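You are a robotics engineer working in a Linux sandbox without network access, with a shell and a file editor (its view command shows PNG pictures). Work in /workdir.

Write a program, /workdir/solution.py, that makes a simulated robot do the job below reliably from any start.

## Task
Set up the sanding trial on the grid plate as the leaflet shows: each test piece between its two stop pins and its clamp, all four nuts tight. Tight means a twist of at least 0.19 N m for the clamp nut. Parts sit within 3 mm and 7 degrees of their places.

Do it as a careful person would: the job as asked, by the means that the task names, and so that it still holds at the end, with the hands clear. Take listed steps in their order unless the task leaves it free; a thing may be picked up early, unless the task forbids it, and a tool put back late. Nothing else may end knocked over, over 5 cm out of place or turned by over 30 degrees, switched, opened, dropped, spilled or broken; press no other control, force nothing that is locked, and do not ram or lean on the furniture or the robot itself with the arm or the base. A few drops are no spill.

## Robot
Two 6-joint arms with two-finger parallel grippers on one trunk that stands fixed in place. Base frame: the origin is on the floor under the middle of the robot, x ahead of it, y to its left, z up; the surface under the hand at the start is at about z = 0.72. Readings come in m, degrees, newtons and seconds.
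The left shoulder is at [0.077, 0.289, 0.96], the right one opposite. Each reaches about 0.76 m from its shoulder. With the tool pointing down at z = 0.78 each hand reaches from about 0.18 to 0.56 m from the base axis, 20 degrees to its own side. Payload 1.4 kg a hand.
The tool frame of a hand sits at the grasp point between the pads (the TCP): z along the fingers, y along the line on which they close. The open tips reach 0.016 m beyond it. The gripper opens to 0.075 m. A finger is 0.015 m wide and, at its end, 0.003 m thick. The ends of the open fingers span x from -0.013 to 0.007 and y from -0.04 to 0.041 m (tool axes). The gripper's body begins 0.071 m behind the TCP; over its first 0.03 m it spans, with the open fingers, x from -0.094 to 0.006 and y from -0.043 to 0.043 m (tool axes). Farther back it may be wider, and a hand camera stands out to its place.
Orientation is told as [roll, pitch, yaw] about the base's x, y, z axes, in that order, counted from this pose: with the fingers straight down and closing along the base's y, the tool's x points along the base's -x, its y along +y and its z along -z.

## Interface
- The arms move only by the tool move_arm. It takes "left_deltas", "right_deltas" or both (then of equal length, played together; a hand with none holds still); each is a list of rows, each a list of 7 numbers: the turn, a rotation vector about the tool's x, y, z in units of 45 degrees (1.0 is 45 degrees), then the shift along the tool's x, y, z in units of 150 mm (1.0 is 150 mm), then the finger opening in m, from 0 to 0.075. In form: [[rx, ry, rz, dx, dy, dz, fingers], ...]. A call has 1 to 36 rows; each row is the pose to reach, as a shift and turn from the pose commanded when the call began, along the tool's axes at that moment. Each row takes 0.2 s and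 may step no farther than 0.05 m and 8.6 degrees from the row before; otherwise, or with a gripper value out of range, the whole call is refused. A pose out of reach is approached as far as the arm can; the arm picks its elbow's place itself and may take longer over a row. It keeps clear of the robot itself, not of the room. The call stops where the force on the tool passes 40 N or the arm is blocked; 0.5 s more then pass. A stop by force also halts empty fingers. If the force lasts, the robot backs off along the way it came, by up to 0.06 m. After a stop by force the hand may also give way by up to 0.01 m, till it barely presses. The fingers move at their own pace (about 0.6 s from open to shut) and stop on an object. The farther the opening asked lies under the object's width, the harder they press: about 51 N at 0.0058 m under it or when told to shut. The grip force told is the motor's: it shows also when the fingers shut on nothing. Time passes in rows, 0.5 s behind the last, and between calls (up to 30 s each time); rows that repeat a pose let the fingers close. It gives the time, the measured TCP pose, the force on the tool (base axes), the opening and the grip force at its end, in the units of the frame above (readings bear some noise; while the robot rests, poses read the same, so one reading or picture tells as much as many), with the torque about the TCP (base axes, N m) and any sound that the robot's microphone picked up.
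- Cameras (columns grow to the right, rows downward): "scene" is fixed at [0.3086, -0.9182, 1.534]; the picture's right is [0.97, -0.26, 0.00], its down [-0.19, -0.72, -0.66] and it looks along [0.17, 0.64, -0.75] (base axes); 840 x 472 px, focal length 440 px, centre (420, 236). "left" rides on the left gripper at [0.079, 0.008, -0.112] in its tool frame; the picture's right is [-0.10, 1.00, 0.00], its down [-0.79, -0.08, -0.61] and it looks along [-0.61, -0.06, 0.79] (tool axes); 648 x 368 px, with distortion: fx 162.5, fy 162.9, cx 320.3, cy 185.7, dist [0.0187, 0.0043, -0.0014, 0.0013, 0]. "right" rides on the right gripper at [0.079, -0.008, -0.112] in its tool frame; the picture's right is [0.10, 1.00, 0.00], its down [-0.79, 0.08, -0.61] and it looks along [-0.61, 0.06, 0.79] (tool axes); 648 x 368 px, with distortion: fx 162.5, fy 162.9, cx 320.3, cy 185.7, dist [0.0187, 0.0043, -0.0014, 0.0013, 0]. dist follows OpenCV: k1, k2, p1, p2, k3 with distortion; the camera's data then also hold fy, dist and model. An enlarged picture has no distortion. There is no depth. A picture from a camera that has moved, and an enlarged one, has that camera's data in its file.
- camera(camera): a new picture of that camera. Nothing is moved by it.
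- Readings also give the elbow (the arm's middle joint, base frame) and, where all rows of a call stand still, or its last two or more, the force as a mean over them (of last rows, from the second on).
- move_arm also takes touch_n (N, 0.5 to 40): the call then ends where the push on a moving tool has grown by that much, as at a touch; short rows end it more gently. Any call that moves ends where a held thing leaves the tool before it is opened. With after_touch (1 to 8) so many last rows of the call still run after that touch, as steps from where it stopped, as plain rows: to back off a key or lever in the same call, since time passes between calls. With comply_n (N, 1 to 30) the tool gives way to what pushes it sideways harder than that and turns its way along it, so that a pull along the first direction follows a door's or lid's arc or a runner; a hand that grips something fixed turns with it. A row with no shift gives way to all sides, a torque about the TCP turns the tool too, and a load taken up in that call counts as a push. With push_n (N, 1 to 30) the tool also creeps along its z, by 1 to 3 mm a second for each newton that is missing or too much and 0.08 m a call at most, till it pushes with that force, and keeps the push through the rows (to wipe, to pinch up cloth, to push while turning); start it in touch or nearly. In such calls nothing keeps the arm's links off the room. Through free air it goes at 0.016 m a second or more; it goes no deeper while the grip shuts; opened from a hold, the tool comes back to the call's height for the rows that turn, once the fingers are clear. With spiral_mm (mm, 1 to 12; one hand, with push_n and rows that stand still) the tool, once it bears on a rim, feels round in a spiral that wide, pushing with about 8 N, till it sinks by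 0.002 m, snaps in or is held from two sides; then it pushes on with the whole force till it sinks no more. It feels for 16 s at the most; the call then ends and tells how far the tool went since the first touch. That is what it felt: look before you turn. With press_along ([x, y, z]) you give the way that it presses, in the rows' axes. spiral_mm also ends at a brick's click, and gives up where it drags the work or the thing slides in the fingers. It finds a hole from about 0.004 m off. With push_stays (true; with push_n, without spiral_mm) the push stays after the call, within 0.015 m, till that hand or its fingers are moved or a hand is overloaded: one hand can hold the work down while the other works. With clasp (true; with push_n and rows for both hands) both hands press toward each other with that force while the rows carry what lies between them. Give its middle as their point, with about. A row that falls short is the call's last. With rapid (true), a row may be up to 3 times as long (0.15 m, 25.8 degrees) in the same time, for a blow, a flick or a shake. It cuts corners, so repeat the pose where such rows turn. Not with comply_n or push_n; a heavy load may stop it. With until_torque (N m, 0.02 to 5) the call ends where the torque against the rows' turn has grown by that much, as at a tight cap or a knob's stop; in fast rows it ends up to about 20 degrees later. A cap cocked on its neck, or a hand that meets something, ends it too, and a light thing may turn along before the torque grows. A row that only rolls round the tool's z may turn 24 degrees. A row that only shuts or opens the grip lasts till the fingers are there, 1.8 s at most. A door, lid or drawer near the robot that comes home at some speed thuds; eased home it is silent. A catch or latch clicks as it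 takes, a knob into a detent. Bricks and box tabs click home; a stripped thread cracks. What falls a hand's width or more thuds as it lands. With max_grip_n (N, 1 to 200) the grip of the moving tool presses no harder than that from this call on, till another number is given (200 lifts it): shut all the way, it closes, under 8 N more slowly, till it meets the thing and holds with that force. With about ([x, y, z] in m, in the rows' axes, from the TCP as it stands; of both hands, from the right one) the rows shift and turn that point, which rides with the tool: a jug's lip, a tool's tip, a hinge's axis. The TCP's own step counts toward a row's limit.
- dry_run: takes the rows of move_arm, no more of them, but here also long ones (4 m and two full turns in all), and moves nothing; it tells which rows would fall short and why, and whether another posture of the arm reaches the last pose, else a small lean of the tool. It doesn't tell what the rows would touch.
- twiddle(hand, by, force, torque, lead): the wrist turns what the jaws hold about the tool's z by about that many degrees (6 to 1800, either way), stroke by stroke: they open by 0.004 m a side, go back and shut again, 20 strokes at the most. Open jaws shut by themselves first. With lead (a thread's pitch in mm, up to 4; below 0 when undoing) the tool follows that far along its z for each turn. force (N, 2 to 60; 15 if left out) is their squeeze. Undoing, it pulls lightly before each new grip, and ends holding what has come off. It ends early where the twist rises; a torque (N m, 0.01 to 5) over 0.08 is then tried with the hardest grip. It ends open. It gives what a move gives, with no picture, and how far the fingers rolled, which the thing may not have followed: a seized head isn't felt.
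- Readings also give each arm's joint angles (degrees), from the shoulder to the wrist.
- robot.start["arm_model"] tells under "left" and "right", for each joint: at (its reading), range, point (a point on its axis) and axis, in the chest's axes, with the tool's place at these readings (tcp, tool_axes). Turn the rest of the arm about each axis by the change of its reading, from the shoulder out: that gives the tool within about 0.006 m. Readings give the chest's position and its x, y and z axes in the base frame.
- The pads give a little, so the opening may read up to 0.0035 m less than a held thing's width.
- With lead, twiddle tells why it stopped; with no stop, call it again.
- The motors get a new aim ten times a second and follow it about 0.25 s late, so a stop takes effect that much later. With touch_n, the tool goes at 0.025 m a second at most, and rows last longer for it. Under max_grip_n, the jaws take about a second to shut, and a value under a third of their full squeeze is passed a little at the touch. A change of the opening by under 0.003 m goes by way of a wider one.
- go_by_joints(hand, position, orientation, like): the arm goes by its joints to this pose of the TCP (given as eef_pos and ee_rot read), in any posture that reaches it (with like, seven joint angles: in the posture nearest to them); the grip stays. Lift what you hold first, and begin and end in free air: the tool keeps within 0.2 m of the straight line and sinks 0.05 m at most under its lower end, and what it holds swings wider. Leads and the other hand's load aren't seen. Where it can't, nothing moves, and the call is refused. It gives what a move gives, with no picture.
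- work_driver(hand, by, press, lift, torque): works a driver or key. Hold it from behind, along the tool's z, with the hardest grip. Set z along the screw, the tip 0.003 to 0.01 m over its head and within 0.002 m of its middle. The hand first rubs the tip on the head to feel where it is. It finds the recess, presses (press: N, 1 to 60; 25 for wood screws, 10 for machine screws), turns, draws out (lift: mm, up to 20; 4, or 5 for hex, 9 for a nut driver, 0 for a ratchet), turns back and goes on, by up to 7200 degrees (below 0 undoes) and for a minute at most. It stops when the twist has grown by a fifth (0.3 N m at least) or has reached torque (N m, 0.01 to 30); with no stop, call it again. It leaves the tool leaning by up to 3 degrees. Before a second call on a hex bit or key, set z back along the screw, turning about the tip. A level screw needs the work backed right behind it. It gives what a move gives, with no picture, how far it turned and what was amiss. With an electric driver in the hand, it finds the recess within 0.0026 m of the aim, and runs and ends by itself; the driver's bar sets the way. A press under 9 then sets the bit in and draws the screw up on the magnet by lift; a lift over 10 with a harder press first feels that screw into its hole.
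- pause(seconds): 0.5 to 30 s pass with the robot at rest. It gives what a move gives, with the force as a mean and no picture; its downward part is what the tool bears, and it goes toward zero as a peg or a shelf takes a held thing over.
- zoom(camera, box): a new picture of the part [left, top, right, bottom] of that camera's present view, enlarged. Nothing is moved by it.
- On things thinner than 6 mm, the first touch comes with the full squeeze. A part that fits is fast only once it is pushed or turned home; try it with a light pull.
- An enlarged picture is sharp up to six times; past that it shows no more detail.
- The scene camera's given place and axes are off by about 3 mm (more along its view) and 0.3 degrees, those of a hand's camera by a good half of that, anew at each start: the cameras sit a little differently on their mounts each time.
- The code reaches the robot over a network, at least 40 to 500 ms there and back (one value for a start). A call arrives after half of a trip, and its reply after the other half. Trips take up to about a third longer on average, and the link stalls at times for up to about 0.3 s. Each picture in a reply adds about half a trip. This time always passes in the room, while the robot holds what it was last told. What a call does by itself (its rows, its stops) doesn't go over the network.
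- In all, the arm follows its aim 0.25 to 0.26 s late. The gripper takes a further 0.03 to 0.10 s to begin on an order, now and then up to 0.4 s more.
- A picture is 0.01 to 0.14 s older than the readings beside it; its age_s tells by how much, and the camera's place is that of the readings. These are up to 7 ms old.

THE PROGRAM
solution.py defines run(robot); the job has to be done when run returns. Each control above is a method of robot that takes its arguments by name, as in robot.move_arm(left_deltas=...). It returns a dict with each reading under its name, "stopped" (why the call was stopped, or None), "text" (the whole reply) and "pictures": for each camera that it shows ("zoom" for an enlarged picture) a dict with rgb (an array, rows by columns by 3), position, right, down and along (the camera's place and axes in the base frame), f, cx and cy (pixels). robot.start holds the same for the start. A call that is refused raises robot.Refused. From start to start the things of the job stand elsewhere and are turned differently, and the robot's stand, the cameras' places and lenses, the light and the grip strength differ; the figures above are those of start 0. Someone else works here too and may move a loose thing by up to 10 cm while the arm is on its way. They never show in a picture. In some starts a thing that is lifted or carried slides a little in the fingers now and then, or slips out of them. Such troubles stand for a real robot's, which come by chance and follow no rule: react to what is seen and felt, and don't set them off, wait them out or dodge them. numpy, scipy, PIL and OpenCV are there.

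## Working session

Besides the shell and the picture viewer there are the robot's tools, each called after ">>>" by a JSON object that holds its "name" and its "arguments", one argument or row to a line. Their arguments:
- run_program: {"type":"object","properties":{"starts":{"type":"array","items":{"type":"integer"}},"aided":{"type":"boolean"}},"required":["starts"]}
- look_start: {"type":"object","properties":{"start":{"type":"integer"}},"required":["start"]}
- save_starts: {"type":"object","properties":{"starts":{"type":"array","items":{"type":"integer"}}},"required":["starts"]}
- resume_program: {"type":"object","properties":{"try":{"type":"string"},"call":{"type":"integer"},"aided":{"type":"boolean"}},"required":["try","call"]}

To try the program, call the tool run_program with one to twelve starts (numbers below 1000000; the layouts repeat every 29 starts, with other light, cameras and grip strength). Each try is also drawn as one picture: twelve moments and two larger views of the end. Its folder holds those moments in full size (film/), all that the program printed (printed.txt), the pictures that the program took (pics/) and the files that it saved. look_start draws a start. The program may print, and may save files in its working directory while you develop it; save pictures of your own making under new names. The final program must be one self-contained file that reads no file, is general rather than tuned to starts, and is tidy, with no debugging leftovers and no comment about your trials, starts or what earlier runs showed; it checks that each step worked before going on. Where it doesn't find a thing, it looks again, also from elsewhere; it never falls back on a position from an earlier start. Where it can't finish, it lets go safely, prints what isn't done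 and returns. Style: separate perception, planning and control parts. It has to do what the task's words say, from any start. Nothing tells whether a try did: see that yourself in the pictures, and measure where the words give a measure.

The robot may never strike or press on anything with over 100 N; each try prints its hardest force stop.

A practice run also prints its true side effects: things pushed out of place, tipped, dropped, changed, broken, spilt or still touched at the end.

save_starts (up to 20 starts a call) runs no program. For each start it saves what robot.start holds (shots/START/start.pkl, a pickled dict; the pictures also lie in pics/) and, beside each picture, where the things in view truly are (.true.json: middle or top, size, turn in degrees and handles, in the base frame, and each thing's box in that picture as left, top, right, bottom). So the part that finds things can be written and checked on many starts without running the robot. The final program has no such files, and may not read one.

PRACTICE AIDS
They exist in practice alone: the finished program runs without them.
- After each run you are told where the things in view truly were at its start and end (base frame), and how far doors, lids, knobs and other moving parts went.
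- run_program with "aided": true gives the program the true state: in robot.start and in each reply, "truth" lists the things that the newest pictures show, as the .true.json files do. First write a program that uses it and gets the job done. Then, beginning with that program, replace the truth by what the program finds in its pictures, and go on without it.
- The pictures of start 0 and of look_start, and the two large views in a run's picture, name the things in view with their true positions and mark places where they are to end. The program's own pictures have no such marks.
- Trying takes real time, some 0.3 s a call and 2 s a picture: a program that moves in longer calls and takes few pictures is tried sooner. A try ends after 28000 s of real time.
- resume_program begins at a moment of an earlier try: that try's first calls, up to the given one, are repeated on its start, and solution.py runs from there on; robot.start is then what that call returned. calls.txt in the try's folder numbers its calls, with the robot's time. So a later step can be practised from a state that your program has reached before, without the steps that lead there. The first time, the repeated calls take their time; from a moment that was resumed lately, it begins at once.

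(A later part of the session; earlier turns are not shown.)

```bash
cd /workdir && cat src/3_perception.py
```

```text
# ======================================================================================
# Perception
# ======================================================================================

# Weights on the logarithms of red, green and blue that make a colour stand out; any one of several may do.
CONTRAST = {
    "shade": [(-0.33, -0.34, -0.33)], "black": [(0.2, -1.3, 0.1), (0.1, 0, -1.1), (-0.9, 0, 0)],
    "blue": [(-1, 0, 1)], "not blue": [(1, 0, -1)], "red": [(1, -1, 0)], "yellow": [(0.5, 0.5, -1)],
    "wood": [(1, 0, -1)], "grey": [(1, -2, 1), (-0.4, -0.5, -0.4)], "steel": [(1.5, -1, 0.5)],
}


FINGER = np.array([(-55, -60, 21), (-13, -28, 7.3), (15.5, -6, 2.3)])     # z, front edge and thickness in mm


def finger_solids(opening):
    """Both fingers, each as two convex solids in the tool's frame."""
    solids = []
    for side in (-1, 1):
        cuts = [np.array([(x, side * (opening / 2 / MM + y), z) for x in (6, front) for y in (0, thick)]) * MM
                for z, front, thick in FINGER]
        solids += [np.r_[cuts[0], cuts[1]], np.r_[cuts[1], cuts[2]]]
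    return solids


def colour_cast(rgb):
    """The gains that undo a camera's tint, taken from the green of the table."""
    pixels = cv2.GaussianBlur(rgb, (0, 0), 1.5).reshape(-1, 3).astype(np.float32) + 1
    green = pixels[(2 * pixels[:, 1] > 1.12 * (pixels[:, 0] + pixels[:, 2])) & (pixels[:, 1] > pixels[:, 0])
                   & (pixels[:, 1] > 50)]
    if len(green) < 1000:
        return np.ones(3, np.float32)
    return (np.array([0.79, 1.0, 0.87]) / np.median(green / green[:, 1:2], axis=0)).astype(np.float32)


class View:
    """One picture, with the pose of its camera and the part of it that the gripper hides."""

    def __init__(self, picture, gains):
        self.log = np.log(picture["rgb"].astype(np.float32) * gains + 6)
        self.focal = np.array([picture["f"], picture.get("fy", picture["f"])])
        self.centre = np.array([picture["cx"], picture["cy"]])
        self.lens = picture.get("dist")
        left, _, right = np.linalg.svd(np.stack([picture[k] for k in ("right", "down", "along")], 1))
        self.pose = frame(picture["position"], left @ right)
        self.hidden = np.zeros(self.log.shape[:2], np.uint8)
        self._colours = None

    def pixels(self, points):
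        seen = apply(inv(self.pose), points)
        depth = np.maximum(seen[..., 2], 1e-3)
        x, y = seen[..., 0] / depth, seen[..., 1] / depth
        if self.lens is not None:
            k1, k2, p1, p2, k3 = self.lens
            r2 = np.minimum(x * x + y * y, 12)
            gain = 1 + r2 * (k1 + r2 * (k2 + r2 * k3))
            x, y = (x * gain + 2 * p1 * x * y + p2 * (r2 + 2 * x * x),
                    y * gain + 2 * p2 * x * y + p1 * (r2 + 2 * y * y))
        return np.stack([x, y], -1) * self.focal + self.centre - 0.5

    def on_level(self, pixel, height):
        """Where the ray through a pixel meets a level, or None."""
        flat = (np.asarray(pixel, float) + 0.5 - self.centre) / self.focal
        if self.lens is not None:
            flat = cv2.undistortPoints(flat.reshape(1, 1, 2), np.eye(3), np.asarray(self.lens, float)).ravel()
        ray = self.pose[:3, :3] @ np.r_[flat, 1]
        if ray[2] > -0.15 * np.linalg.norm(ray):
            return None
        return self.pose[:3, 3] + ray * (height - self.pose[2, 3]) / ray[2]

    def scale(self, point):
        """Pixels to a metre at a point."""
        return self.focal[0] / max(apply(inv(self.pose), point)[2], 0.02)

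    def covers(self, pixels):
        return ((pixels >= 0) & (pixels <= np.array(self.hidden.shape[::-1]) - 1)).all(-1)

    def sample(self, pixels, colour):
        """A colour's contrasts at a grid of pixels; NaN where the picture shows nothing."""
        grid = np.clip(pixels, -1e4, 1e4).astype(np.float32)
        values = cv2.remap(self.log, grid, None, cv2.INTER_LINEAR) @ np.array(CONTRAST[colour], np.float32).T
        hidden = cv2.remap(self.hidden, grid, None, cv2.INTER_NEAREST)
        return np.where((self.covers(pixels) & (hidden == 0))[..., None], values, np.nan)

    def silhouette(self, solids, origin=(0, 0), shape=None):
        mask = np.zeros(self.hidden.shape if shape is None else shape, np.uint8)
        for solid in solids:
            corners = np.clip(self.pixels(solid) - origin, -5000, 5000)
            cv2.fillConvexPoly(mask, cv2.convexHull(np.round(corners * 16).astype(np.int32)), 1, shift=4)
        return mask

    def hide(self, solids, margin=1.0 * MM):
        width = 2 * int(np.ceil(margin * self.focal[0] / 0.14)) + 1
        self.hidden |= cv2.dilate(self.silhouette(solids), np.ones((width, width), np.uint8))

    def without(self, things):
        """The same picture with these things hidden too."""
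        self.colours()
        view = copy.copy(self)
        view.hidden = self.hidden.copy()
        view.hide([solid for thing in things for solid in thing.solids
                   if apply(inv(self.pose), solid)[:, 2].min() > 0.01])
        return view

    def colours(self):
        """A mask of each colour that the job's things have, and of the table's green."""
        if self._colours is None:
            log = cv2.GaussianBlur(self.log, (0, 0), 0.7)
            red, blue, light = log[..., 0] - log[..., 1], log[..., 2] - log[..., 1], log.mean(-1)
            green = (red + blue < -0.19) & (red < -0.07)
            usual = np.median(light[(self.hidden == 0) & (light > np.percentile(light, 30))])
            vivid = {"blue": blue - red > 0.38, "red": (red > 0.55) & (blue > -0.4),
                     "yellow": (blue < -0.75) & (red < 0.55), "wood": (red > 0.1) & (blue < -0.22) & (blue > -0.75)}
            plain = ~np.any(list(vivid.values()), axis=0)
            black = (light < usual - 0.72) | (~green & plain & (light < usual - 0.5))
            self._colours = dict(vivid, green=green, black=black & ~vivid["blue"] & ~vivid["red"],
                                 grey=plain & ~green)
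        return self._colours


@dataclass
class Marks:
    """Model points, and how far each was seen from its place along a direction in the picture."""
    points: np.ndarray
    pixels: np.ndarray
    normals: np.ndarray
    noise: np.ndarray
    is_edge: np.ndarray
    sought: int = 0

    @staticmethod
    def join(parts):
        names = ("points", "pixels", "normals", "noise", "is_edge")
        return Marks(*(np.concatenate([getattr(p, n) for p in parts]) for n in names), sum(p.sought for p in parts))


def edge_marks(view, points, normals, colour, reach):
    """Looks along each outward normal for the place where the colour's contrast falls off."""
    if not len(points):
        return Marks(np.zeros((0, 3)), np.zeros((0, 2)), np.zeros((0, 2)), np.zeros(0), np.zeros(0))
    reach = int(np.ceil(reach))
    start = view.pixels(points)
    steps = np.arange(-reach - 2, reach + 3)
    line = start[:, None] + steps[:, None] * normals[:, None]
    along = normals[:, None, ::-1] * (1, -1)
    profile = np.mean([view.sample(line + side * along, colour) for side in (-1, 0, 1)], axis=0)
    drop = (profile[:, :-4] + 2 * profile[:, 1:-3] - 2 * profile[:, 3:-1] - profile[:, 4:]).max(-1) / 3
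    visible = np.isfinite(drop[:, reach - 1:reach + 2]).all(1)
    liking = np.nan_to_num(drop, nan=-9) * (1 - 0.4 * (steps[2:-2] / reach) ** 2)
    best = np.clip(liking.argmax(1), 1, 2 * reach - 1)
    before, peak, after = (drop[np.arange(len(points)), best + k] for k in (-1, 0, 1))
    good = visible & (peak > 0.1) & (peak >= before) & (peak >= after)
    offset = best - reach + 0.5 * (before - after) / (before - 2 * peak + after - 1e-9)
    count = good.sum()
    noise = (0.45 + 0.06 * reach) * np.sqrt(max(1, count / 80))
    return Marks(points[good], (start + offset[:, None] * normals)[good], normals[good],
                 np.full(count, noise), np.ones(count), visible.sum())


def outline_marks(view, solids, colour, reach):
    """Edge marks along the joint silhouette of convex solids."""
    hulls = []
    for solid in solids:
        pixels = view.pixels(solid)
        hulls.append(cv2.convexHull(pixels.astype(np.float32), returnPoints=False).ravel())
    points, normals = [np.zeros((0, 3))], [np.zeros((0, 2))]
    for solid, hull in zip(solids, hulls):
        corners = np.r_[solid[hull], solid[hull[:1]]]
        lengths = np.linalg.norm(np.diff(view.pixels(corners), axis=0), axis=1) + 1e-9
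        ends = np.cumsum(lengths)
        places = np.linspace(0, ends[-1], int(np.clip(ends[-1] / 3, 16, 160)), endpoint=False)
        side = np.searchsorted(ends, places, side="right")
        run = corners[side + 1] - corners[side]
        found = corners[side + 1] - run * ((ends[side] - places) / lengths[side])[:, None]
        pixels = view.pixels(found)
        tangent = view.pixels(found + 0.01 * run) - pixels
        outward = tangent[:, ::-1] * (1, -1) / (np.linalg.norm(tangent, axis=1)[:, None] + 1e-12)
        free = np.ones(len(found), bool)
        for other, other_hull in zip(solids, hulls):
            if other is not solid:
                contour = view.pixels(other[other_hull]).astype(np.float32)
                free &= [cv2.pointPolygonTest(contour, tuple(p), False) < 0 for p in pixels + 2 * outward]
        points.append(found[free])
        normals.append(outward[free])
    return edge_marks(view, np.concatenate(points), np.concatenate(normals), colour, reach)


def spot_marks(view, points, seen, blur):
    """Marks for points that were found again in both directions."""
    points, seen = np.reshape(points, (-1, 3)), np.reshape(seen, (-1, 3))
    noise = np.array([np.hypot(0.25, blur * view.scale(p)) for p in points])
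    return Marks(np.tile(points, (2, 1)), np.tile(view.pixels(seen), (2, 1)), np.repeat(np.eye(2), len(points), 0),
                 np.tile(noise, 2), np.zeros(2 * len(points)))


def flat_patch(view, pose, centre, half, step):
    """The brightness of a square of the plate's face, as if seen from straight above."""
    line = np.arange(-half, half + 1) * step
    grid = np.stack([*np.meshgrid(line, line, indexing="ij"), np.zeros((len(line),) * 2)], -1)
    return np.exp(-view.sample(view.pixels(apply(pose, centre + grid)), "shade")[..., 0]), grid


def hole_marks(view, pose, reach):
    step, half = 0.5 * MM, 14
    slack = int(np.ceil(reach / step))
    line = np.arange(-half, half + 1) * step
    template = np.clip((np.hypot(*np.meshgrid(line, line)) - 3.7 * MM) / MM, 0, 1).astype(np.float32)
    holes, seen = [], []
    for hole in HOLES[view.covers(view.pixels(apply(pose, HOLES)))]:
        patch, _ = flat_patch(view, pose, hole, half + slack, step)
        if np.isnan(patch[slack:-slack, slack:-slack]).any():
            continue
        face = np.nanmedian(patch)
        match = cv2.matchTemplate(np.fmin(patch, face).astype(np.float32), template, cv2.TM_CCOEFF_NORMED)
        i, j = np.unravel_index(match.argmax(), match.shape)
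        if match[i, j] > 0.62 and 0 < i < 2 * slack and 0 < j < 2 * slack:
            peak = [0.5 * (a - c) / (a - 2 * b + c - 1e-9) for a, b, c in (match[i - 1:i + 2, j], match[i, j - 1:j + 2])]
            holes.append(hole)
            seen.append(hole + np.array([i + peak[0] - slack, j + peak[1] - slack, 0]) * step)
    return spot_marks(view, apply(pose, np.reshape(holes, (-1, 3))), apply(pose, np.reshape(seen, (-1, 3))),
                      0.15 * MM + 0.03 * reach)


def letter_marks(view, pose):
    letters, seen = [], []
    for letter in LETTERS:
        patch, grid = flat_patch(view, pose, letter, 24, 0.4 * MM)
        if np.isfinite(patch).all():
            ink = np.clip((0.8 - patch / np.median(patch)) / 0.3, 0, 1)
            if 80 < ink.sum() < 700 and ink.sum() - ink[2:-2, 2:-2].sum() < 2:
                letters.append(letter)
                seen.append(letter + np.average(grid.reshape(-1, 3), axis=0, weights=ink.ravel()))
    return spot_marks(view, apply(pose, np.reshape(letters, (-1, 3))), apply(pose, np.reshape(seen, (-1, 3))),
                      0.4 * MM)


def rim_marks(view, pose, reach):
    """Edge marks along the four edges of the plate's face."""
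    corners = apply(pose, [(PLATE_NEAR, -PLATE_SIDE, 0), (PLATE_FAR, -PLATE_SIDE, 0),
                           (PLATE_FAR, PLATE_SIDE, 0), (PLATE_NEAR, PLATE_SIDE, 0)])
    runs = np.repeat(np.roll(corners, -1, 0) - corners, 40, 0)
    points = np.repeat(corners, 40, 0) + runs * np.tile(np.linspace(0.03, 0.97, 40), 4)[:, None]
    tangent = view.pixels(points + 0.002 * runs) - view.pixels(points)
    normals = tangent[:, ::-1] * (-1, 1) / (np.linalg.norm(tangent, axis=1)[:, None] + 1e-12)
    marks = edge_marks(view, points, normals, "steel", max(2, reach * view.scale(pose[:3, 3])))
    marks.noise *= 2
    return marks


@dataclass
class Fit:
    """How a model has to be moved, about a pivot, to match a picture."""
    twist: np.ndarray
    spread: np.ndarray
    edges: float        # share of the visible outline that matches
    spots: int          # holes and letters that match


def fit_model(view, measure, reaches, prior, pivot):
    """Moves a model until the marks from measure(motion, reach) agree with it, within a prior spread."""
    weight = np.zeros((7, 7))
    weight[:6, :6], weight[6, 6] = np.linalg.inv(prior), 1 / 0.4 ** 2
    state = np.zeros(7)             # the twist, and how much wider than life the edges look
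    for reach in reaches:
        motion = nudge(state, pivot)
        marks = measure(motion, reach)
        points = apply(inv(motion), marks.points)

        def misses(x):
            gaps = ((view.pixels(apply(nudge(x, pivot), points)) - marks.pixels) * marks.normals).sum(1)
            return gaps + x[6] * marks.is_edge

        for tolerance in (8, 4, 2, 1.5, 1.5):
            miss = misses(state)
            slopes = np.stack([(misses(state + 1e-5 * e) - miss) / 1e-5 for e in np.eye(7)], 1)
            trust = 1 / (marks.noise ** 2 + (miss / tolerance) ** 2) / (1 + (miss / (3 * tolerance * marks.noise)) ** 2)
            information = slopes.T @ (slopes * trust[:, None]) + weight
            state = state - np.linalg.solve(information, slopes.T @ (trust * miss) + weight @ state)
    close = np.abs(misses(state)) < np.maximum(1.5, 2 * marks.noise * (1 - marks.is_edge))
    return Fit(state[:6], np.linalg.inv(information)[:6, :6],
               (close * marks.is_edge).sum() / max(marks.sought, 12), int((close * (1 - marks.is_edge)).sum()) // 2)


def fit_plate(view, prior, pivot):
    doubt = np.sqrt(np.trace((twist_map(frame(pivot), np.zeros(3)) @ prior @ twist_map(frame(pivot), np.zeros(3)).T)[:2, :2]))

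    def measure(pose, reach):
        marks = [rim_marks(view, pose, reach)]
        if reach < 13 * MM:
            marks.append(hole_marks(view, pose, reach))
        if reach < 3 * MM:
            marks.append(letter_marks(view, pose))
        return Marks.join(marks)

    reaches = [r * MM for r in (30, 16) if doubt > r * MM / 3] + [np.clip(4 * doubt, 6 * MM, 12 * MM), 2.5 * MM]
    return fit_model(view, measure, reaches, prior, pivot)


def fit_solids(view, groups, reach, prior, pivot):
    """Fits groups of (solids, colour) that move as one, starting from up to reach off."""
    def measure(motion, pixels):
        return Marks.join([outline_marks(view, [apply(motion, s) for s in solids], colour, pixels)
                           for solids, colour in groups])

    first = max(4.0, reach * view.scale(groups[0][0][0].mean(0)))
    return fit_model(view, measure, np.geomspace(first, 3, 4), prior, pivot)


def find_plate(view):
    """The plate's rough pose in the frame of the view's camera pose: a grey rectangle on green."""
    step = 4 * MM
    xs, ys = np.arange(0.1, 0.8, step), np.arange(-0.8, 0.5, step)
    height = TABLE_HEIGHT - TABLE
    pixels = view.pixels(np.stack([*np.meshgrid(xs, ys, indexing="ij"), np.full((len(xs), len(ys)), height)], -1))
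    colours = view.colours()
    votes = ((colours["grey"] & ~colours["black"]) * 1.0 - colours["green"]) * (view.hidden == 0)
    votes = cv2.remap(votes.astype(np.float32), np.clip(pixels, -1e4, 1e4).astype(np.float32), None, cv2.INTER_LINEAR)
    x, y = np.meshgrid(*[np.arange(-62, 63) * step] * 2, indexing="ij")
    best, pose = 0.0, None
    for yaw in np.arange(-44, 45, 2) * DEG:
        u, v = x * np.cos(yaw) + y * np.sin(yaw), y * np.cos(yaw) - x * np.sin(yaw)
        outside = np.maximum(np.maximum(PLATE_NEAR - u, u - PLATE_FAR), np.abs(v) - PLATE_SIDE)
        shape = (outside < 0) / (outside < 0).sum() - ((outside > 0) & (outside < 0.02)) / ((outside > 0) & (outside < 0.02)).sum()
        match = cv2.filter2D(votes, -1, shape.astype(np.float32), borderType=cv2.BORDER_CONSTANT)
        i, j = np.unravel_index(match.argmax(), match.shape)
        if match[i, j] > best:
            best, pose = match[i, j], level(xs[i], ys[j], height, yaw)
    return pose if best > 0.9 else None


def surface_at(point):
    on_plate = PLATE_NEAR < point[0] < PLATE_FAR and abs(point[1]) < PLATE_SIDE
    return 0.0 if on_plate else TABLE


def colour_mask(view, kind):
    """The pixels that may belong to a kind of part. Glare makes black look grey, which counts off the plate."""
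    colours = view.colours()
    if kind is RACK:
        return colours["wood"] | colours["black"]
    if kind.colour not in ("black", "grey"):
        return colours[kind.colour]
    x, y = np.meshgrid(np.linspace(PLATE_NEAR, PLATE_FAR, 9), np.linspace(-PLATE_SIDE, PLATE_SIDE, 13))
    points = np.array([(*spot, z) for spot in zip(x.ravel(), y.ravel()) for z in (TABLE, 0)])
    points = points[apply(inv(view.pose), points)[:, 2] > 0.02]
    on_plate = cv2.dilate(view.silhouette([points] if len(points) else []), np.ones((5, 5), np.uint8)) > 0
    return (colours["black"] & (kind.colour == "black")) | (colours["grey"] & ~on_plate)


def find_things(view, kind, lean=0):
    """Everything in a picture that has the colour and the silhouette of a kind of part resting at a lean."""
    rest = kind.resting(lean)
    mask = (colour_mask(view, kind) & (view.hidden == 0)).astype(np.uint8)
    votes = ((2.0 * mask - 1) * (view.hidden == 0)).astype(np.float32)
    solids = [apply(rest, solid) for solid in kind.solids]
    middle = np.concatenate(solids).mean(0)
    symmetry = Thing(kind, rest).symmetry
    count, labels, stats, centres = cv2.connectedComponentsWithStats(mask)
    found = []
    for blob in range(1, count):
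        spot = view.on_level(centres[blob], middle[2] + TABLE) if stats[blob, 4] >= 12 else None
        if spot is None or np.linalg.norm(spot[:2]) > 0.8:
            continue
        spot = view.on_level(centres[blob], middle[2] + surface_at(spot))
        here = []
        for yaw in np.arange(0, max(symmetry, 1e-3), 7.5 * DEG):
            pose = level(*spot, yaw) @ frame(-middle)
            placed = [apply(pose, solid) for solid in solids]
            pixels = view.pixels(np.concatenate(placed))
            area = cv2.contourArea(cv2.convexHull(pixels.astype(np.float32)))
            if not 0.4 < stats[blob, 4] / max(area, 1) < 4.5 or area > 60000:
                continue
            border = int(max(2, 0.1 * np.sqrt(area)))
            origin = np.floor(pixels.min(0)) - border
            shape = (np.ceil(pixels.max(0)) + border - origin + 1).astype(int)
            inner = view.silhouette(placed, origin, shape[::-1])
            ring = cv2.dilate(inner, np.ones((2 * border + 1,) * 2, np.uint8)) - inner
            template = (0.6 * inner / inner.sum() - 0.4 * ring / ring.sum()).astype(np.float32)
            play = (np.maximum(stats[blob, 2:4] - shape, 0) // 2 + 3 * border).astype(int)
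            window = cv2.warpAffine(votes, np.c_[np.eye(2), play - origin], tuple(shape + 2 * play), flags=cv2.INTER_NEAREST)
            match = cv2.matchTemplate(window, template, cv2.TM_CCORR)
            for i, j in np.argwhere((match > 0.55) & (match == cv2.dilate(match, np.ones((9, 9))))):
                moved = view.on_level(centres[blob] + (j, i) - play, spot[2])
                if moved is not None:
                    here.append(Thing(kind, shifted(pose, *(moved - spot)) @ rest, float(match[i, j])))
        found += here
    return distinct(found)


def same_place(a, b):
    return np.linalg.norm((a.middle - b.middle)[:2]) < 0.65 * a.kind.size[:2].min()


def distinct(things):
    """The best of the things that stand in the same place."""
    kept = []
    for thing in sorted(things, key=lambda t: -t.score):
        if not any(same_place(thing, other) for other in kept):
            kept.append(thing)
    return kept


def colour_share(view, thing):
    """How much of a thing's silhouette has its colour; None if the picture shows too little of it."""
    if not view.covers(view.pixels(thing.corners)).all():
        return None
    inside = view.silhouette(thing.solids[:1]) > 0
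    shown = inside & (view.hidden == 0)
    if shown.sum() < max(20, 0.6 * inside.sum()):
        return None
    return colour_mask(view, thing.kind)[shown].mean()


def refine(view, thing, spread, reach, axes=np.eye(3)):
    """A thing fitted to its outline in a picture; spread holds its doubt in mm and degrees along the axes."""
    turn = np.kron(np.eye(2), axes)
    prior = turn @ np.diag((np.array(spread) * np.repeat([MM, DEG], 3)) ** 2) @ turn.T
    outlines = [thing.solids] + [thing.solids[:1]] * (thing.kind is PIN and not thing.seated)
    faces = [([apply(thing.pose, face)], colour) for face, colour in thing.kind.faces]
    fit = fit_solids(view, [(solids, thing.kind.colour) for solids in outlines] + faces, reach, prior, thing.middle)
    return Thing(thing.kind, nudge(fit.twist, thing.middle) @ thing.pose, fit.edges, thing.seated)


def refine_resting(view, thing, reach, height_doubt=1.0):
    turn = 8 if thing.symmetry else 0.01
    return refine(view, thing, (reach / MM, reach / MM, height_doubt, 0.1, 0.1, turn), reach)


class Bench:
    """What is known to lie where."""

    def __init__(self):
        self.plate = Thing(PLATE, np.eye(4))
        self.studs = [Thing(STUD, level(STUD_X, y, 0)) for _, y, _, _ in STATIONS]
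        self.placed, self.loose = [], []
        self.fallen = set()                               # the kinds of which one may lie tipped over
        self.ground = list(self.plate.corners[:, :2])     # spots where there is table for sure

    def of_kind(self, kind):
        return [thing for thing in self.loose if thing.kind is kind]

    def around(self, thing=None):
        return [other for other in [self.plate] + self.studs + self.placed + self.loose if other is not thing]

    def clear_view(self, view, thing):
        """The view without the things that may cover a thing or run together with it."""
        eye = view.pose[:3, 3]
        nearer = np.linalg.norm(thing.middle - eye)
        return view.without([other for other in self.studs + self.placed + self.loose
                             if other.kind is not RACK and not (other.kind is thing.kind and same_place(thing, other))
                             and other.corners[:, 2].max() > thing.middle[2]
                             and (other.kind.colour == thing.kind.colour or np.linalg.norm(other.middle - eye) < nearer)])

    def notice(self, view, kinds):
        """Brings the list of loose things up to date with a wide picture."""
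        eye = view.pose[:3, 3]

        def near(thing):
            return distance(view.pose, thing.pose) < 0.12 + 0.9 * (eye[2] - TABLE)

        for thing in [t for t in self.loose if near(t)]:
            share = colour_share(self.clear_view(view, thing), thing)
            if share is not None and share < 0.35:
                self.loose.remove(thing)
        for kind in kinds:
            for thing in filter(near, self._sightings(view, kind)):
                if any(other.kind is kind and same_place(thing, other) for other in self.placed):
                    continue
                thing = refine_resting(self.clear_view(view, thing), thing, 5 * MM, 0.3)
                if thing.score > 0.72:
                    self._enter(thing)

    def _sightings(self, view, kind):
        racks = self.of_kind(RACK) if kind is PIN else []
        seated = [Thing(PIN, rack.pose @ seat, seated=True) for rack in racks for seat in RACK_SEATS]
        seated = [pin for pin in seated if (colour_share(view, pin) or 0) > 0.7]
        leans = [lean for lean in kind.leans if lean == 0 or kind in self.fallen]
        return seated + [thing for lean in leans for thing in find_things(view.without(self.placed + seated), kind, lean)]

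    def _enter(self, thing):
        rivals = [other for other in self.loose if {thing.kind, other.kind} != {PIN, RACK}
                  and (same_place(thing, other) or same_place(other, thing))]
        known = [other for other in rivals if other.kind is thing.kind and abs(lean_of(other.pose) - lean_of(thing.pose)) < 20 * DEG]
        if known:
            old = known[0]
            spare = yaw_of(thing.pose) - yaw_of(old.pose) - thing.turned_from(old.pose)
            old.pose, old.score, old.seated = nudge(np.r_[np.zeros(5), -spare], thing.middle) @ thing.pose, thing.score, thing.seated
        elif all(other.score < thing.score for other in rivals):
            self.loose = [other for other in self.loose if other not in rivals]
            self.loose.append(thing)
            self.ground += list(thing.corners[:, :2])
```

```bash
cd /workdir && cat src/4_planning.py
```

```text
# ======================================================================================
# Planning
# ======================================================================================

JOINTS = [0, 1, 3, 4, 5, 6]


class Chain:
    """An arm's kinematics as its joints read, in the base frame."""

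    def __init__(self, model, chest):
        self.at = np.array(model["at"])[JOINTS] * DEG
        self.limits = np.array(model["range"])[JOINTS] * DEG
        self.limits[2] = 20 * DEG, 160 * DEG
        self.points = apply(chest, np.array(model["point"])[JOINTS])
        self.axes = np.array(model["axis"])[JOINTS] @ chest[:3, :3].T
        self.axes /= np.linalg.norm(self.axes, axis=1)[:, None]
        self.tool = chest @ frame(model["tcp"], Rotation.from_matrix(np.array(model["tool_axes"]).T).as_matrix())
        self.shoulder = self.points[0]
        wrist = self.points[5] + self.axes[5] * ((self.points[4] - self.points[5]) @ self.axes[5])
        self.wrist = np.r_[apply(inv(self.tool), wrist), 1]
        self.lengths = np.linalg.norm(np.diff(np.r_[self.points[1:4], [wrist]], axis=0), axis=1)
        self.posture = self._posture(self.tool)
        self.signs = np.sign(np.diag([self._posture(self.forward(self.at + turn)[0]) - self.posture
                                      for turn in np.eye(6) * DEG]))

    def forward(self, angles):
        """The tool's pose, and a point on each joint's axis with its direction."""
        pose, points, axes = np.eye(4), [], []
        for point, axis, angle in zip(self.points, self.axes, angles - self.at):
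            points.append(apply(pose, point))
            axes.append(pose[:3, :3] @ axis)
            pose = pose @ nudge(np.r_[0, 0, 0, axis * angle], point)
        return pose @ self.tool, np.array(points), np.array(axes)

    def _posture(self, tools):
        upper, fore, hand = self.lengths
        x, y, z = np.moveaxis((tools @ self.wrist)[..., :3] - self.shoulder, -1, 0)
        bearing = np.arctan2(y, x)
        outward, across = (np.stack([np.cos(a), np.sin(a), 0 * a], -1) for a in (bearing, bearing + np.pi / 2))
        fingers = tools[..., :3, 2]
        pitch = np.arctan2((fingers * outward).sum(-1), -fingers[..., 2])
        out = np.hypot(x, y) - np.linalg.norm((self.points[1] - self.shoulder)[:2]) - hand * np.sin(pitch)
        up = z - (self.points[1] - self.shoulder)[2] + hand * np.cos(pitch)
        elbow = np.arccos(np.clip((out ** 2 + up ** 2 - upper ** 2 - fore ** 2) / (2 * upper * fore), -1, 1))
        lift = np.arctan2(out, up) - np.arctan2(fore * np.sin(elbow), upper + fore * np.cos(elbow))
        swing = np.arccos(np.clip((fingers * across).sum(-1), -1, 1))
        roll = np.arctan2((tools[..., :3, 0] * across).sum(-1), (tools[..., :3, 1] * across).sum(-1))
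        return np.stack([bearing, lift, elbow, -pitch - lift - elbow, swing, roll], -1)

    def solve(self, tools):
        """The joint angles, elbow up, for one tool pose or many."""
        return self.at + self.signs * (self._posture(tools) - self.posture)

    def torques(self, angles, load):
        """What each joint bears of the arm's weight and of a load in the hand."""
        pose, points, axes = self.forward(angles)
        masses = np.array([1.4, 1.0, 0.45, 0.4, 0.7, load])
        centres = np.r_[(points[1:3] + points[2:4]) / 2, points[4:6], apply(pose, [(-0.03, 0, -0.1), (0, 0, 0.01)])]
        moments = np.cross(centres - points[:, None], (0, 0, -9.81)) * np.triu(np.tile(masses, (6, 1)), -1)[..., None]
        return (moments.sum(1) * axes).sum(1)

    def room(self, tools):
        """Roughly how far the hand and its camera stay from the trunk and the shoulder."""
        spots = (tools @ np.array([(0.09, 0, -0.115, 1), (0, 0, 0, 1)]).T).swapaxes(-1, -2)[..., :2]
        trunk = np.linalg.norm(np.maximum(np.abs(spots) - (0.15, 0.19), 0), axis=-1) - 0.03
        return (np.minimum(trunk, np.linalg.norm(spots - self.shoulder[:2], axis=-1) - 0.134) - (0, 0.018)).min(-1)

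    def margin(self, angles):
        """How far the joints stay from their limits; below zero where a pose is out of reach."""
        return np.minimum(angles - self.limits[:, 0], self.limits[:, 1] - angles).min(-1)


class Calibration:
    """A Kalman filter for where a hand truly is, in the plate's frame, when its joints read so.

    The state holds the plate's pose in the base frame and, for each joint, a zero error,
    its sag under the arm's weight, its play and what is left over at the present posture.
    """
    PLATE, ZERO, SAG, PLAY, REST = slice(0, 4), slice(4, 10), slice(10, 16), slice(16, 22), slice(22, 28)
    REST_SPREAD = np.array([0.07, 0.06, 0.08, 0.2, 0.15, 0.1]) * DEG

    def __init__(self, chain, plate, angles):
        self.chain, self.angles, self.sides, self.load = chain, angles, np.zeros(6), 0.0
        self.state = np.zeros(28)
        self.state[self.PLATE] = *plate[:3, 3], yaw_of(plate)
        self.state[self.SAG] = np.array([0, 0.05, 0.05, 0.3, 0.3, 0]) * DEG
        self.state[self.PLAY] = np.array([-0.14, 0, 0, 0, 0, 0]) * DEG
        self.spread = np.diag(np.r_[
            0.03, 0.03, 0.003, 5 * DEG, np.array([1, 1, 1.5, 3, 3, 3]) * DEG,
            np.array([0.01, 0.1, 0.2, 0.5, 0.8, 0.01]) * DEG, np.array([0.05, 0.01, 0.01, 0.2, 0.1, 0.05]) * DEG,
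            self.REST_SPREAD] ** 2)

    @property
    def plate(self):
        return level(*self.state[self.PLATE])

    def _sides_at(self, angles):
        return np.clip(self.sides + (angles - self.angles) / (0.15 * DEG), -1, 1)

    def _kept_at(self, angles):
        return np.exp(-np.abs(angles - self.angles) / (8 * DEG) - np.abs(angles - self.angles).max() / (20 * DEG) - 0.02)

    def _model(self, angles):
        """The motion from the read pose to the true one, and its slopes at the tool."""
        pose, points, axes = self.chain.forward(angles)
        torques = self.chain.torques(angles, self.load)
        sides = self._sides_at(angles)
        sides[1:5] = np.tanh(torques[1:5] / 0.15)
        gains = np.c_[np.eye(6), np.diag(torques), np.diag(sides), np.diag(self._kept_at(angles) if angles is not self.angles else np.ones(6))]
        motion = inv(self.plate)
        for j, error in enumerate(gains @ self.state[4:]):
            points[j], axis = apply(motion, points[j]), motion[:3, :3] @ axes[j]
            motion, axes[j] = nudge(np.r_[0, 0, 0, axis * error], points[j]) @ motion, axis
        tool = apply(motion, pose[:3, 3])
        by_plate = np.c_[np.r_[-self.plate[:3, :3].T, np.zeros((3, 3))], np.r_[tool[1], -tool[0], 0, 0, 0, -1]]
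        return motion, np.c_[by_plate, np.c_[np.cross(axes, tool - points), axes].T @ gains]

    def follow(self, angles):
        """Takes note that the joints have moved."""
        keep = np.r_[np.ones(22), self._kept_at(angles)]
        self.sides, self.angles = self._sides_at(angles), angles
        self.state *= keep
        self.spread = self.spread * np.outer(keep, keep)
        self.spread[self.REST, self.REST] += np.diag(self.REST_SPREAD ** 2 * (1 - keep[self.REST] ** 2))

    def true_pose(self, read):
        return self._model(self.angles)[0] @ read

    def doubt(self):
        """The spread of the true pose, as a twist about the tool."""
        slopes = self._model(self.angles)[1]
        return slopes @ self.spread @ slopes.T

    def reading_for(self, goal):
        """The pose to be read, and its joint angles, when the tool is truly at goal; None if out of reach."""
        angles = self.angles
        for _ in range(3):
            read = inv(self._model(angles)[0]) @ goal
            angles = self.chain.solve(read)
        return (read, angles) if self.chain.margin(angles) > -0.5 * DEG else None

    def rough_angles(self, goals):
        return self.chain.solve(self.plate @ goals) - self.state[self.ZERO]

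    def learn(self, read, seen, spread):
        """Takes in that the tool is at seen, within spread, with the present estimate already counted in."""
        slopes, before = self._model(self.angles)[1], self.doubt()
        gain = self.spread @ slopes.T @ np.linalg.inv(before)
        for _ in range(3):
            pose = self.true_pose(read)
            self.state += gain @ twist_between(pose, seen, pose[:3, 3])
        self.spread = self.spread - gain @ (before - spread) @ gain.T
        self.spread = (self.spread + self.spread.T) / 2


class Drive:
    """Keeps track of the pose that an arm's motors aim at, which leads the arm by the joints' friction."""
    FRICTION = np.array([0.17, 0.05, 0.12, 0.23, 0.28, 0.27]) * DEG
    FRICTION_PER_TORQUE = 0.04 * DEG
    SMALLEST_TURN = np.array([0.08, 0.1, 0.25, 0.25, 0.2, 0.2]) * DEG

    def __init__(self, chain, read):
        self.chain, self.aim, self.sides = chain, read, np.zeros(6)

    def lead(self, angles, load):
        return self.sides * (self.FRICTION + self.FRICTION_PER_TORQUE * np.abs(self.chain.torques(angles, load)))

    def aims(self, angles, poses, load):
        """The aims that take the arm from these joint angles through the read poses."""
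        aims = []
        for pose in poses:
            before, angles = angles, self.chain.solve(pose)
            self.sides = np.clip(self.sides + (angles - before) / self.SMALLEST_TURN, -1, 1)
            aims.append(self.chain.forward(angles + self.lead(angles, load))[0])
        return aims

    def revise(self, angles, load, trust):
        """Corrects the aim, by a share, from where the arm has come to rest in free air."""
        known = self.chain.solve(self.aim)
        self.aim = self.chain.forward(known + trust * (angles + self.lead(angles, load) - known))[0]


OPEN = 0.075
TRAVEL = 40 * MM                    # fingertips and loads clear everything at this height over the plate
PAD = np.array([0, 0, 11.5 * MM])   # the spot between the pads that takes hold, in the tool's frame


@dataclass(eq=False)
class Grasp:
    tool: np.ndarray        # the tool's pose in the thing's frame
    width: float

    @property
    def opening(self):
        return min(OPEN, self.width + 14 * MM)


@dataclass(eq=False)
class Leg:
    """One arm takes a thing with one grasp to a place: its final one, or one to change the grasp."""
    arm: object
    grasp: Grasp
    place: np.ndarray
    final: bool


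def grasps_for(thing):
    """The ways to take a thing from above as it lies."""
    floor = thing.corners[:, 2].min()
    grasps = []
    for point, line, width in thing.kind.holds:
        across = thing.pose[:3, :3] @ line
        for side in (1, -1) if abs(across[2]) < 0.3 else ():
            for tilt in np.arange(-40, 51, 10 if thing.upright else 5) * DEG:
                axes = tool_axes(np.arctan2(-side * across[0], side * across[1]), tilt)
                tool = frame(apply(thing.pose, np.array(point) * MM) - axes @ PAD, axes)
                tool[2, 3] += max(0, floor + 2 * MM - lowest(tool))
                grasps.append(Grasp(inv(thing.pose) @ tool, width * MM))
    return grasps


def lowest(tools, load=np.zeros((0, 3))):
    """The height of the lowest point of the fingertips and of a load, given in the tool's frame."""
    points = np.r_[np.array([(-6, 0, 16), (6, 0, 16)]) * MM, load]
    return (tools[..., 2, :3] @ points.T).min(-1) + tools[..., 2, 3]


def hand_points(opening):
    """Points on the fingers, the gripper's body and the camera, in the tool's frame."""
    half = opening / 2 / MM
    points = [(x, side * (half + np.interp(z, FINGER[:, 0], FINGER[:, 2])), z)
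              for z in (15.5, 8, 0, -13, -30, -55) for side in (-1, 1)
              for x in np.linspace(np.interp(z, FINGER[:, 0], FINGER[:, 1]), 6, 3 if z >= 0 else 5)]
    points += [(x, y, -71) for x in np.linspace(-94, 6, 6) for y in np.linspace(-1, 1, 6) * max(43, half + 25)]
    points += [(x, y, z) for x, z in ((69, -120), (89, -104), (103, -122)) for y in (-21, 0, 21)]
    return np.array(points) * MM


def clearance(tools, opening, things):
    """The room around the hand at each of the tool poses; room above a thing counts threefold."""
    hand = hand_points(opening)
    points = hand @ tools[:, :3, :3].transpose(0, 2, 1) + tools[:, None, :3, 3]
    gaps = 3 * (points[..., 2] - TABLE)
    for thing in things:
        axes = rot((0, 0, yaw_of(thing.pose)))
        corners = thing.corners @ axes
        low, high = corners.min(0), corners.max(0)
        close = (points[..., 2] < high[2] + 0.01) & (np.abs(points - thing.middle)[..., :2].max(-1) < thing.kind.size.max() + 0.02)
        local = points[close] @ axes
        beside = np.linalg.norm(np.maximum(np.maximum(low - local, local - high), 0)[:, :2], axis=1)
        gaps[close] = np.minimum(gaps[close], np.maximum(beside, 3 * (local[:, 2] - high[2])))
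    return (gaps - 0.07 * (16 * MM - hand[:, 2])).min(1)


def efforts(arm, kind, poses, grasps, things, most_tilt=60 * DEG):
    """How awkward each grasp is for an arm with the thing at each pose; infinite where it cannot be done."""
    tools = np.array(poses)[:, None] @ np.array([grasp.tool for grasp in grasps])
    raised = tools.copy()
    raised[..., 2, 3] += TRAVEL - np.array([Thing(kind, pose).corners[:, 2].min() for pose in poses])[:, None]
    angles = arm.calibration.rough_angles(tools)
    margin = np.minimum(arm.chain.margin(angles), arm.chain.margin(arm.calibration.rough_angles(raised))) / DEG
    cost = np.where(margin > 4, (np.maximum(18 - margin, 0) / 10) ** 2, np.inf)
    cost += 0.3 * (angles[..., 5] / (90 * DEG)) ** 2 + 0.3 * ((angles[..., 4] - 90 * DEG) / (30 * DEG)) ** 2
    cost += np.minimum((np.maximum(25 * MM - arm.chain.room(arm.calibration.plate @ tools), 0) / (15 * MM)) ** 2, 6)
    tilts = np.arccos(np.clip(-tools[..., 2, 2], -1, 1))
    cost += np.where(tilts < most_tilt, 0.5 * (tilts / (30 * DEG)) ** 2, np.inf)
    openings = np.array([grasp.opening for grasp in grasps])
    for opening in set(openings):
        chosen = np.isfinite(cost) & (openings == opening)
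        room = clearance(tools[chosen], opening, things) / MM
        cost[chosen] += np.where(room > 1, (np.maximum(6 - room, 0) / 3) ** 2, np.inf)
    return cost


def free_places(bench, thing, goal, lean=0):
    """Poses on bare table, between where a thing is and where it goes, to put it down for a while."""
    radius = np.linalg.norm(thing.kind.size[:2]) / 2 + 12 * MM
    hull = cv2.convexHull(np.array(bench.ground, np.float32))
    outlines = [cv2.convexHull(other.corners[:, :2].astype(np.float32)) for other in bench.around(thing)]
    spots = [(x, y) for x in np.arange(-0.3, 0.4, 0.025) for y in np.arange(-0.6, 0.6, 0.025)
             if cv2.pointPolygonTest(hull, (x, y), True) > radius / 2
             and all(cv2.pointPolygonTest(outline, (x, y), True) < -radius for outline in outlines)]
    spots.sort(key=lambda spot: np.linalg.norm(spot - thing.middle[:2]) + np.linalg.norm(spot - goal[:2, 3]))
    rest = thing.kind.resting(lean)
    return [level(x, y, TABLE, yaw) @ rest for x, y in spots[:12] + spots[12:120:5] for yaw in np.arange(0, 360, 30) * DEG]


def plan_legs(arms, bench, thing, goal, whim):
    """The first legs of the ways to bring a thing to its goal, the easiest first; whim shuffles that order a little."""
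    kind, things, grasps = thing.kind, bench.around(thing), grasps_for(thing)

    def costs_at(places, grasps, most_tilt=60 * DEG):
        return np.array([efforts(arm, kind, places, grasps, things, most_tilt) for arm in arms])

    def ranked(costs, places, finals):
        for index in np.argsort(costs + whim * np.random.rand(len(arms), 1, len(grasps)), axis=None)[:40]:
            a, p, g = np.unravel_index(index, costs.shape)
            if np.isfinite(costs[a, p, g]):
                dbg("      leg", arms[a].side, "final" if p < finals else pp(places[p]), "cost", round(costs[a, p, g], 1), "tilts", [round(np.arctan2(-T[2, 0], -T[2, 2]) / DEG) for T in (thing.pose @ grasps[g].tool, places[p] @ grasps[g].tool)], "yaws", round(yaw_of(thing.pose @ grasps[g].tool) / DEG), round(yaw_of(places[p] @ grasps[g].tool) / DEG), "width", round(grasps[g].width / MM))
                yield Leg(arms[a], grasps[g], places[p], p < finals)

    goals = [goal @ level(0, 0, 0, yaw) for yaw in np.arange(0, 2 * np.pi - 1e-6, kind.symmetry or 15 * DEG)]
    take, fit = costs_at([thing.pose], grasps), costs_at(goals, grasps, {NUT: 5, CLAMP: 25}.get(kind, 60) * DEG)
    direct = take + fit
    easy = direct < (np.inf if kind is PIN else 4)
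    yield from ranked(np.where(easy, direct, np.inf), goals, len(goals))
    spots = free_places(bench, thing, goal)
    rest = costs_at(spots, grasps)
    onward = (rest + fit.min(1, keepdims=True)).min((0, 2))
    way = np.array([distance(spot, thing.pose) + distance(spot, goal) for spot in spots]) - distance(thing.pose, goal)
    relays = take + rest + (onward + 3 + 5 * way)[:, None]
    yield from ranked(np.concatenate([np.where(easy, np.inf, direct), relays], 1), goals + spots, len(goals))


def turning_range(arm, place, tool):
    """The widest run of a nut's turns, clockwise, that an arm can follow with the tool so placed on it."""
    turns = yaw_of(arm.facing(place[:3, 3], 0, 0)) - yaw_of(place @ tool) + np.arange(140, -141, -5) * DEG
    easy = arm.is_easy(np.array([place @ level(0, 0, 0, turn) @ tool for turn in turns]))
    runs = np.split(np.arange(len(turns)), np.flatnonzero(np.diff(easy)) + 1)
    return turns[max(runs, key=lambda run: easy[run].sum())]
```

```bash
cd /workdir && cat src/5_control.py
```

```text
# ======================================================================================
# Control
# ======================================================================================

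class Trouble(Exception):
    """A step did not work out."""


class Moved(Trouble):
    """A thing is not where it was last seen."""


class Missing(Trouble):
    """A thing is nowhere to be found."""


class Lost(Trouble):
    """A thing has got away, near the pose that it last had."""

    def __init__(self, thing, how):
        super().__init__(f"the {thing.kind.name} {how}")
        self.thing = thing


class Arm:
    """One arm with its gripper and camera. Poses are true poses in the plate's frame."""

    def __init__(self, robot, side):
        start = robot.start
        self.robot, self.side = robot, side
        self.chain = Chain(start["arm_model"][side], frame(start["chest position"], np.array(start["chest axes"]).T))
        self.outward = 1 if side == "left" else -1
        self.grip = OPEN
        self.held = self.hold = self.calibration = None     # hold is the tool's pose in the held thing's frame
        self._note(start)
        self.calibration = Calibration(self.chain, np.eye(4), self.angles)
        self.drive = Drive(self.chain, self.read)
        picture = start["pictures"][side]
        self.gains = colour_cast(picture["rgb"])
        self.wide = View(picture, self.gains)
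        self.mount = inv(self.read) @ self.wide.pose
        self.ready = self.parked = False

    # ---- readings

    def _note(self, reply):
        side = self.side
        turn = Rotation.from_euler("xyz", reply[side + "_ee_rot"], degrees=True).as_matrix()
        self.read = frame(reply[side + "_eef_pos"], turn @ tool_axes(0, 0))
        self.opening = reply[side + "_opening"]
        self.force, self.torque = np.array(reply[side + "_force"]), np.array(reply[side + "_wrist_torque"])
        self.angles = self.chain.solve(self.read)
        if self.calibration:
            self.calibration.follow(self.angles)
        if self.held:
            self.held.pose = self.pose @ inv(self.hold)
        return reply

    @property
    def pose(self):
        return self.calibration.true_pose(self.read)

    @property
    def load(self):
        """The corners of the held thing in the tool's frame."""
        return apply(inv(self.hold), self.held.kind.corners) if self.held else np.zeros((0, 3))

    def in_base(self, x, y, z, yaw=0, tilt=0):
        return inv(self.calibration.plate) @ frame((x, y, z), tool_axes(yaw * DEG, tilt * DEG))

    @property
    def shoulder(self):
        return apply(inv(self.calibration.plate), self.chain.shoulder)

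    def facing(self, point, turn, tilt):
        """The tool at a point, with the camera looking away from the shoulder but for a turn."""
        x, y, _ = point - self.shoulder
        return frame(point, tool_axes(np.arctan2(y, x) + turn, tilt))

    def is_easy(self, tools):
        return ((self.chain.margin(self.calibration.rough_angles(tools)) > 7 * DEG)
                & (self.chain.room(self.calibration.plate @ tools) > 5 * MM))

    # ---- moving

    def _rows(self, base, poses):
        rows, last = [], np.zeros(3)
        for step in inv(base) @ np.array(poses):
            turn = rotvec(step)
            long_way = turn * (1 - 2 * np.pi / max(np.linalg.norm(turn), 1e-9))
            last = min(turn, long_way, key=lambda way: np.linalg.norm(way - last))
            rows.append([*(last / (45 * DEG)).tolist(), *(step[:3, 3] / 0.15).tolist(), float(self.grip)])
        return rows

    def _send(self, aims, **options):
        """Sends the motors through these aims, in rows that are short enough."""
        starts = [self.drive.aim] + aims[:-1]
        aims = [row for start, end in zip(starts, aims) for row in self._line(start, end, 0.048, 8.3 * DEG)]
        self.parked = False
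        while aims:
            batch, aims = aims[:36], aims[36:]
            rows = self._rows(self.drive.aim, batch)
            reply = self._note(self.robot.move_arm(**{self.side + "_deltas": rows}, **options))
            self.drive.aim = batch[-1]
            stop = reply["stopped"] or ""
            if stop:
                self.drive.aim = self.read
            if self.held and ("left the tool" in stop or self.opening < 3 * MM):
                thing = self.held
                self.let_go()
                raise Lost(thing, "slipped out of the fingers")
            if "torque grew" in stop:
                return
            if stop:
                raise Trouble(f"the {self.side} arm was {stop}")
            if any("out of reach" in key for key in reply):
                self.drive.revise(self.angles, self.calibration.load, 1.0)
                raise Trouble(f"the {self.side} arm fell short")

    def _line(self, start, end, step, turn=7.6 * DEG):
        twist = twist_between(start, end, start[:3, 3])
        count = int(np.ceil(max(np.linalg.norm(twist[:3]) / step, np.linalg.norm(twist[3:]) / turn, 1e-6)))
        return [nudge(twist * (k + 1) / count, start[:3, 3]) @ start for k in range(count)]

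    def _swing(self, start, angles, end, end_angles):
        """Read poses along a joint motion, with the lowest point kept to a straight ramp."""
        shares = np.linspace(0, 1, 121)
        poses = [self.chain.forward(angles + share * (end_angles - angles))[0] for share in shares]
        heights = np.linspace(lowest(start, self.load), lowest(end, self.load), len(shares))
        path = [start]
        for k, (share, pose) in enumerate(zip(shares, poses)):
            pose[2, 3] += heights[k] - lowest(pose, self.load)
            gap = twist_between(path[-1], pose, path[-1][:3, 3])
            pace = 0.5 if len(path) == 1 or share > 0.93 else 1.0
            if k and (np.linalg.norm(gap[:3]) > 0.04 * pace or np.linalg.norm(gap[3:]) > 7.5 * DEG * pace):
                path.append(poses[k - 1])
        return path[1:] + self._line(path[-1], end, 0.04)

    def _path(self, goals, step):
        """Read poses through the goals: straight to near ones, by the joints to far ones."""
        poses, last, angles = [], self.read, self.angles
        for goal in goals:
            found = self.calibration.reading_for(goal)
            if found is None:
                raise Trouble(f"the {self.side} hand cannot reach {np.round(goal[:3, 3], 3)}")
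            read, next_angles = found
            far = distance(last, read) > 0.06 or np.abs(next_angles - angles)[[0, 5]].max() > 25 * DEG
            poses += self._swing(last, angles, read, next_angles) if far else self._line(last, read, step)
            last, angles = read, next_angles
        return poses

    def move(self, *goals, grip=None, step=0.015, touching=False, **options):
        """Goes through the goals. With touching, something may hold the hand back on the way."""
        self.grip = self.grip if grip is None else grip
        start, poses = self.read, self._path(goals, step)
        self._send(self.drive.aims(self.angles, poses + poses[-1:], self.calibration.load), **options)
        if not touching:
            way, miss = (np.linalg.norm((pose - poses[-1])[:3, 3]) for pose in (start, self.read))
            self.drive.revise(self.angles, self.calibration.load, min(1.0, 0.4 + way / 0.2 + (miss / (5 * MM)) ** 2))
        dbg("         move miss", tw(twist_between(poses[-1], self.read, poses[-1][:3, 3])), "way", round(np.linalg.norm((start - poses[-1])[:3, 3]) / MM), self.force)

    def settle(self, goal, within):
        """Goes to a near goal, and tries again while the joints' friction keeps the hand off it."""
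        for _ in range(4):
            self.move(goal, step=6 * MM)
            dbg("      settle", tw(twist_between(self.pose, goal, self.pose[:3, 3])), self.force)
            if np.linalg.norm((self.pose - goal)[:3, 3]) < within:
                break

    def raised(self, pose):
        return shifted(pose, z=max(0, TRAVEL - lowest(pose, self.load)))

    def rise(self):
        if lowest(self.pose, self.load) < TRAVEL - 8 * MM:
            self.move(shifted(self.pose, z=8 * MM), self.raised(self.pose), step=8 * MM)

    def travel(self, goal, grip=None):
        """Rises clear of everything and goes to the goal, or to a clear height above it."""
        self.rise()
        self.move(self.raised(goal), grip=grip)

    def can_reach(self, *goals):
        """Asks the robot whether the arm gets through these poses without meeting itself."""
        try:
            poses = self._path(goals, 0.1)
        except Trouble:
            return False
        poses = poses[::-1][::int(np.ceil(len(poses) / 36))][::-1]
        try:
            reply = self.robot.dry_run(**{self.side + "_deltas": self._rows(self.drive.aim, poses)})
        except self.robot.Refused:
            return True
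        return not any("fall short" in key for key in reply)

    def park(self):
        if not self.parked:
            self.travel(self.in_base(0.24, 0.54 * self.outward, 0.9, 35 * self.outward))
            self.parked = True

        self.grip = opening
        self._send([self.drive.aim] * 2)

    def take(self, thing, hold):
        self.held, self.hold, self.calibration.load = thing, hold, thing.kind.mass
        thing.pose = self.pose @ inv(hold)

    def let_go(self, room=10 * MM):
        self.held, self.calibration.load = None, 0.0
        if self.grip == 0:
            self.set_grip(min(OPEN, self.opening + room))

    # ---- looking

    def look(self, at=None, zoom=1.0):
        """A picture from the hand camera, enlarged about a point if asked."""
        self.wide.pose = self.pose @ self.mount
        if zoom > 1:
            size = np.array(self.wide.hidden.shape[::-1])
            half = size / zoom / 2
            middle = np.clip(self.wide.pixels(at), half, size - half)
            corners = np.round(np.r_[middle - half, middle + half]).astype(int).tolist()
            picture = self.robot.zoom(camera=self.side, box=corners)["pictures"]["zoom"]
        else:
            picture = self.robot.camera(camera=self.side)["pictures"][self.side]
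        view = View(picture, self.gains)
        view.pose = self.pose @ self.mount
        body = box(100, 130, -100, -58) + (-0.044, 0, 0)
        view.hide([apply(self.pose, solid) for solid in finger_solids(self.opening) + [body]])
        return view

    def look_closely(self, thing):
        """An enlarged picture that a thing fills well, with some room around it."""
        self.wide.pose = self.pose @ self.mount
        pixels = self.wide.pixels(thing.corners)
        extent = np.ptp(pixels, axis=0) + 0.03 * self.wide.scale(thing.middle)
        return self.look(thing.middle, min(6.0, (self.wide.hidden.shape[::-1] / extent).min()))

    def fix_mount(self):
        """Finds how the camera sits on the hand from the outline of the fingers."""
        tool = self.pose
        view = self.look(tool[:3, 3], 2.2)
        view.hidden[:] = 0
        view.hide([apply(tool, box(120, 160, -100, -45) + (-0.05, 0, 0))])
        fingers = [apply(tool, solid) for solid in finger_solids(self.opening)]
        prior = np.diag([3 * MM] * 3 + [0.2 * DEG] * 3) ** 2
        fit = fit_solids(view, [(fingers, "shade")], 5 * MM, prior, view.pose[:3, 3])
        if fit.edges > 0.5:
            self.mount = inv(tool) @ inv(nudge(fit.twist, view.pose[:3, 3])) @ view.pose
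        dbg("   mount", pp(self.mount), round(fit.edges, 2))
        return fit.edges > 0.5

    def fix_on_plate(self, view, things):
        """Corrects the hand's pose by what the picture shows of the plate between the things."""
        pivot = self.pose[:3, 3]
        fit = fit_plate(view.without(things), self.calibration.doubt(), pivot)
        dbg("      plate", tw(fit.twist), "sd", tw(np.sqrt(np.diag(fit.spread)))[:3], round(fit.edges, 2), fit.spots)
        if fit.spots < 5:
            return False
        self.calibration.learn(self.read, inv(nudge(fit.twist, pivot)) @ self.pose, fit.spread)
        view.pose = self.pose @ self.mount
        if self.held:
            self.held.pose = self.pose @ inv(self.hold)
        return True
```

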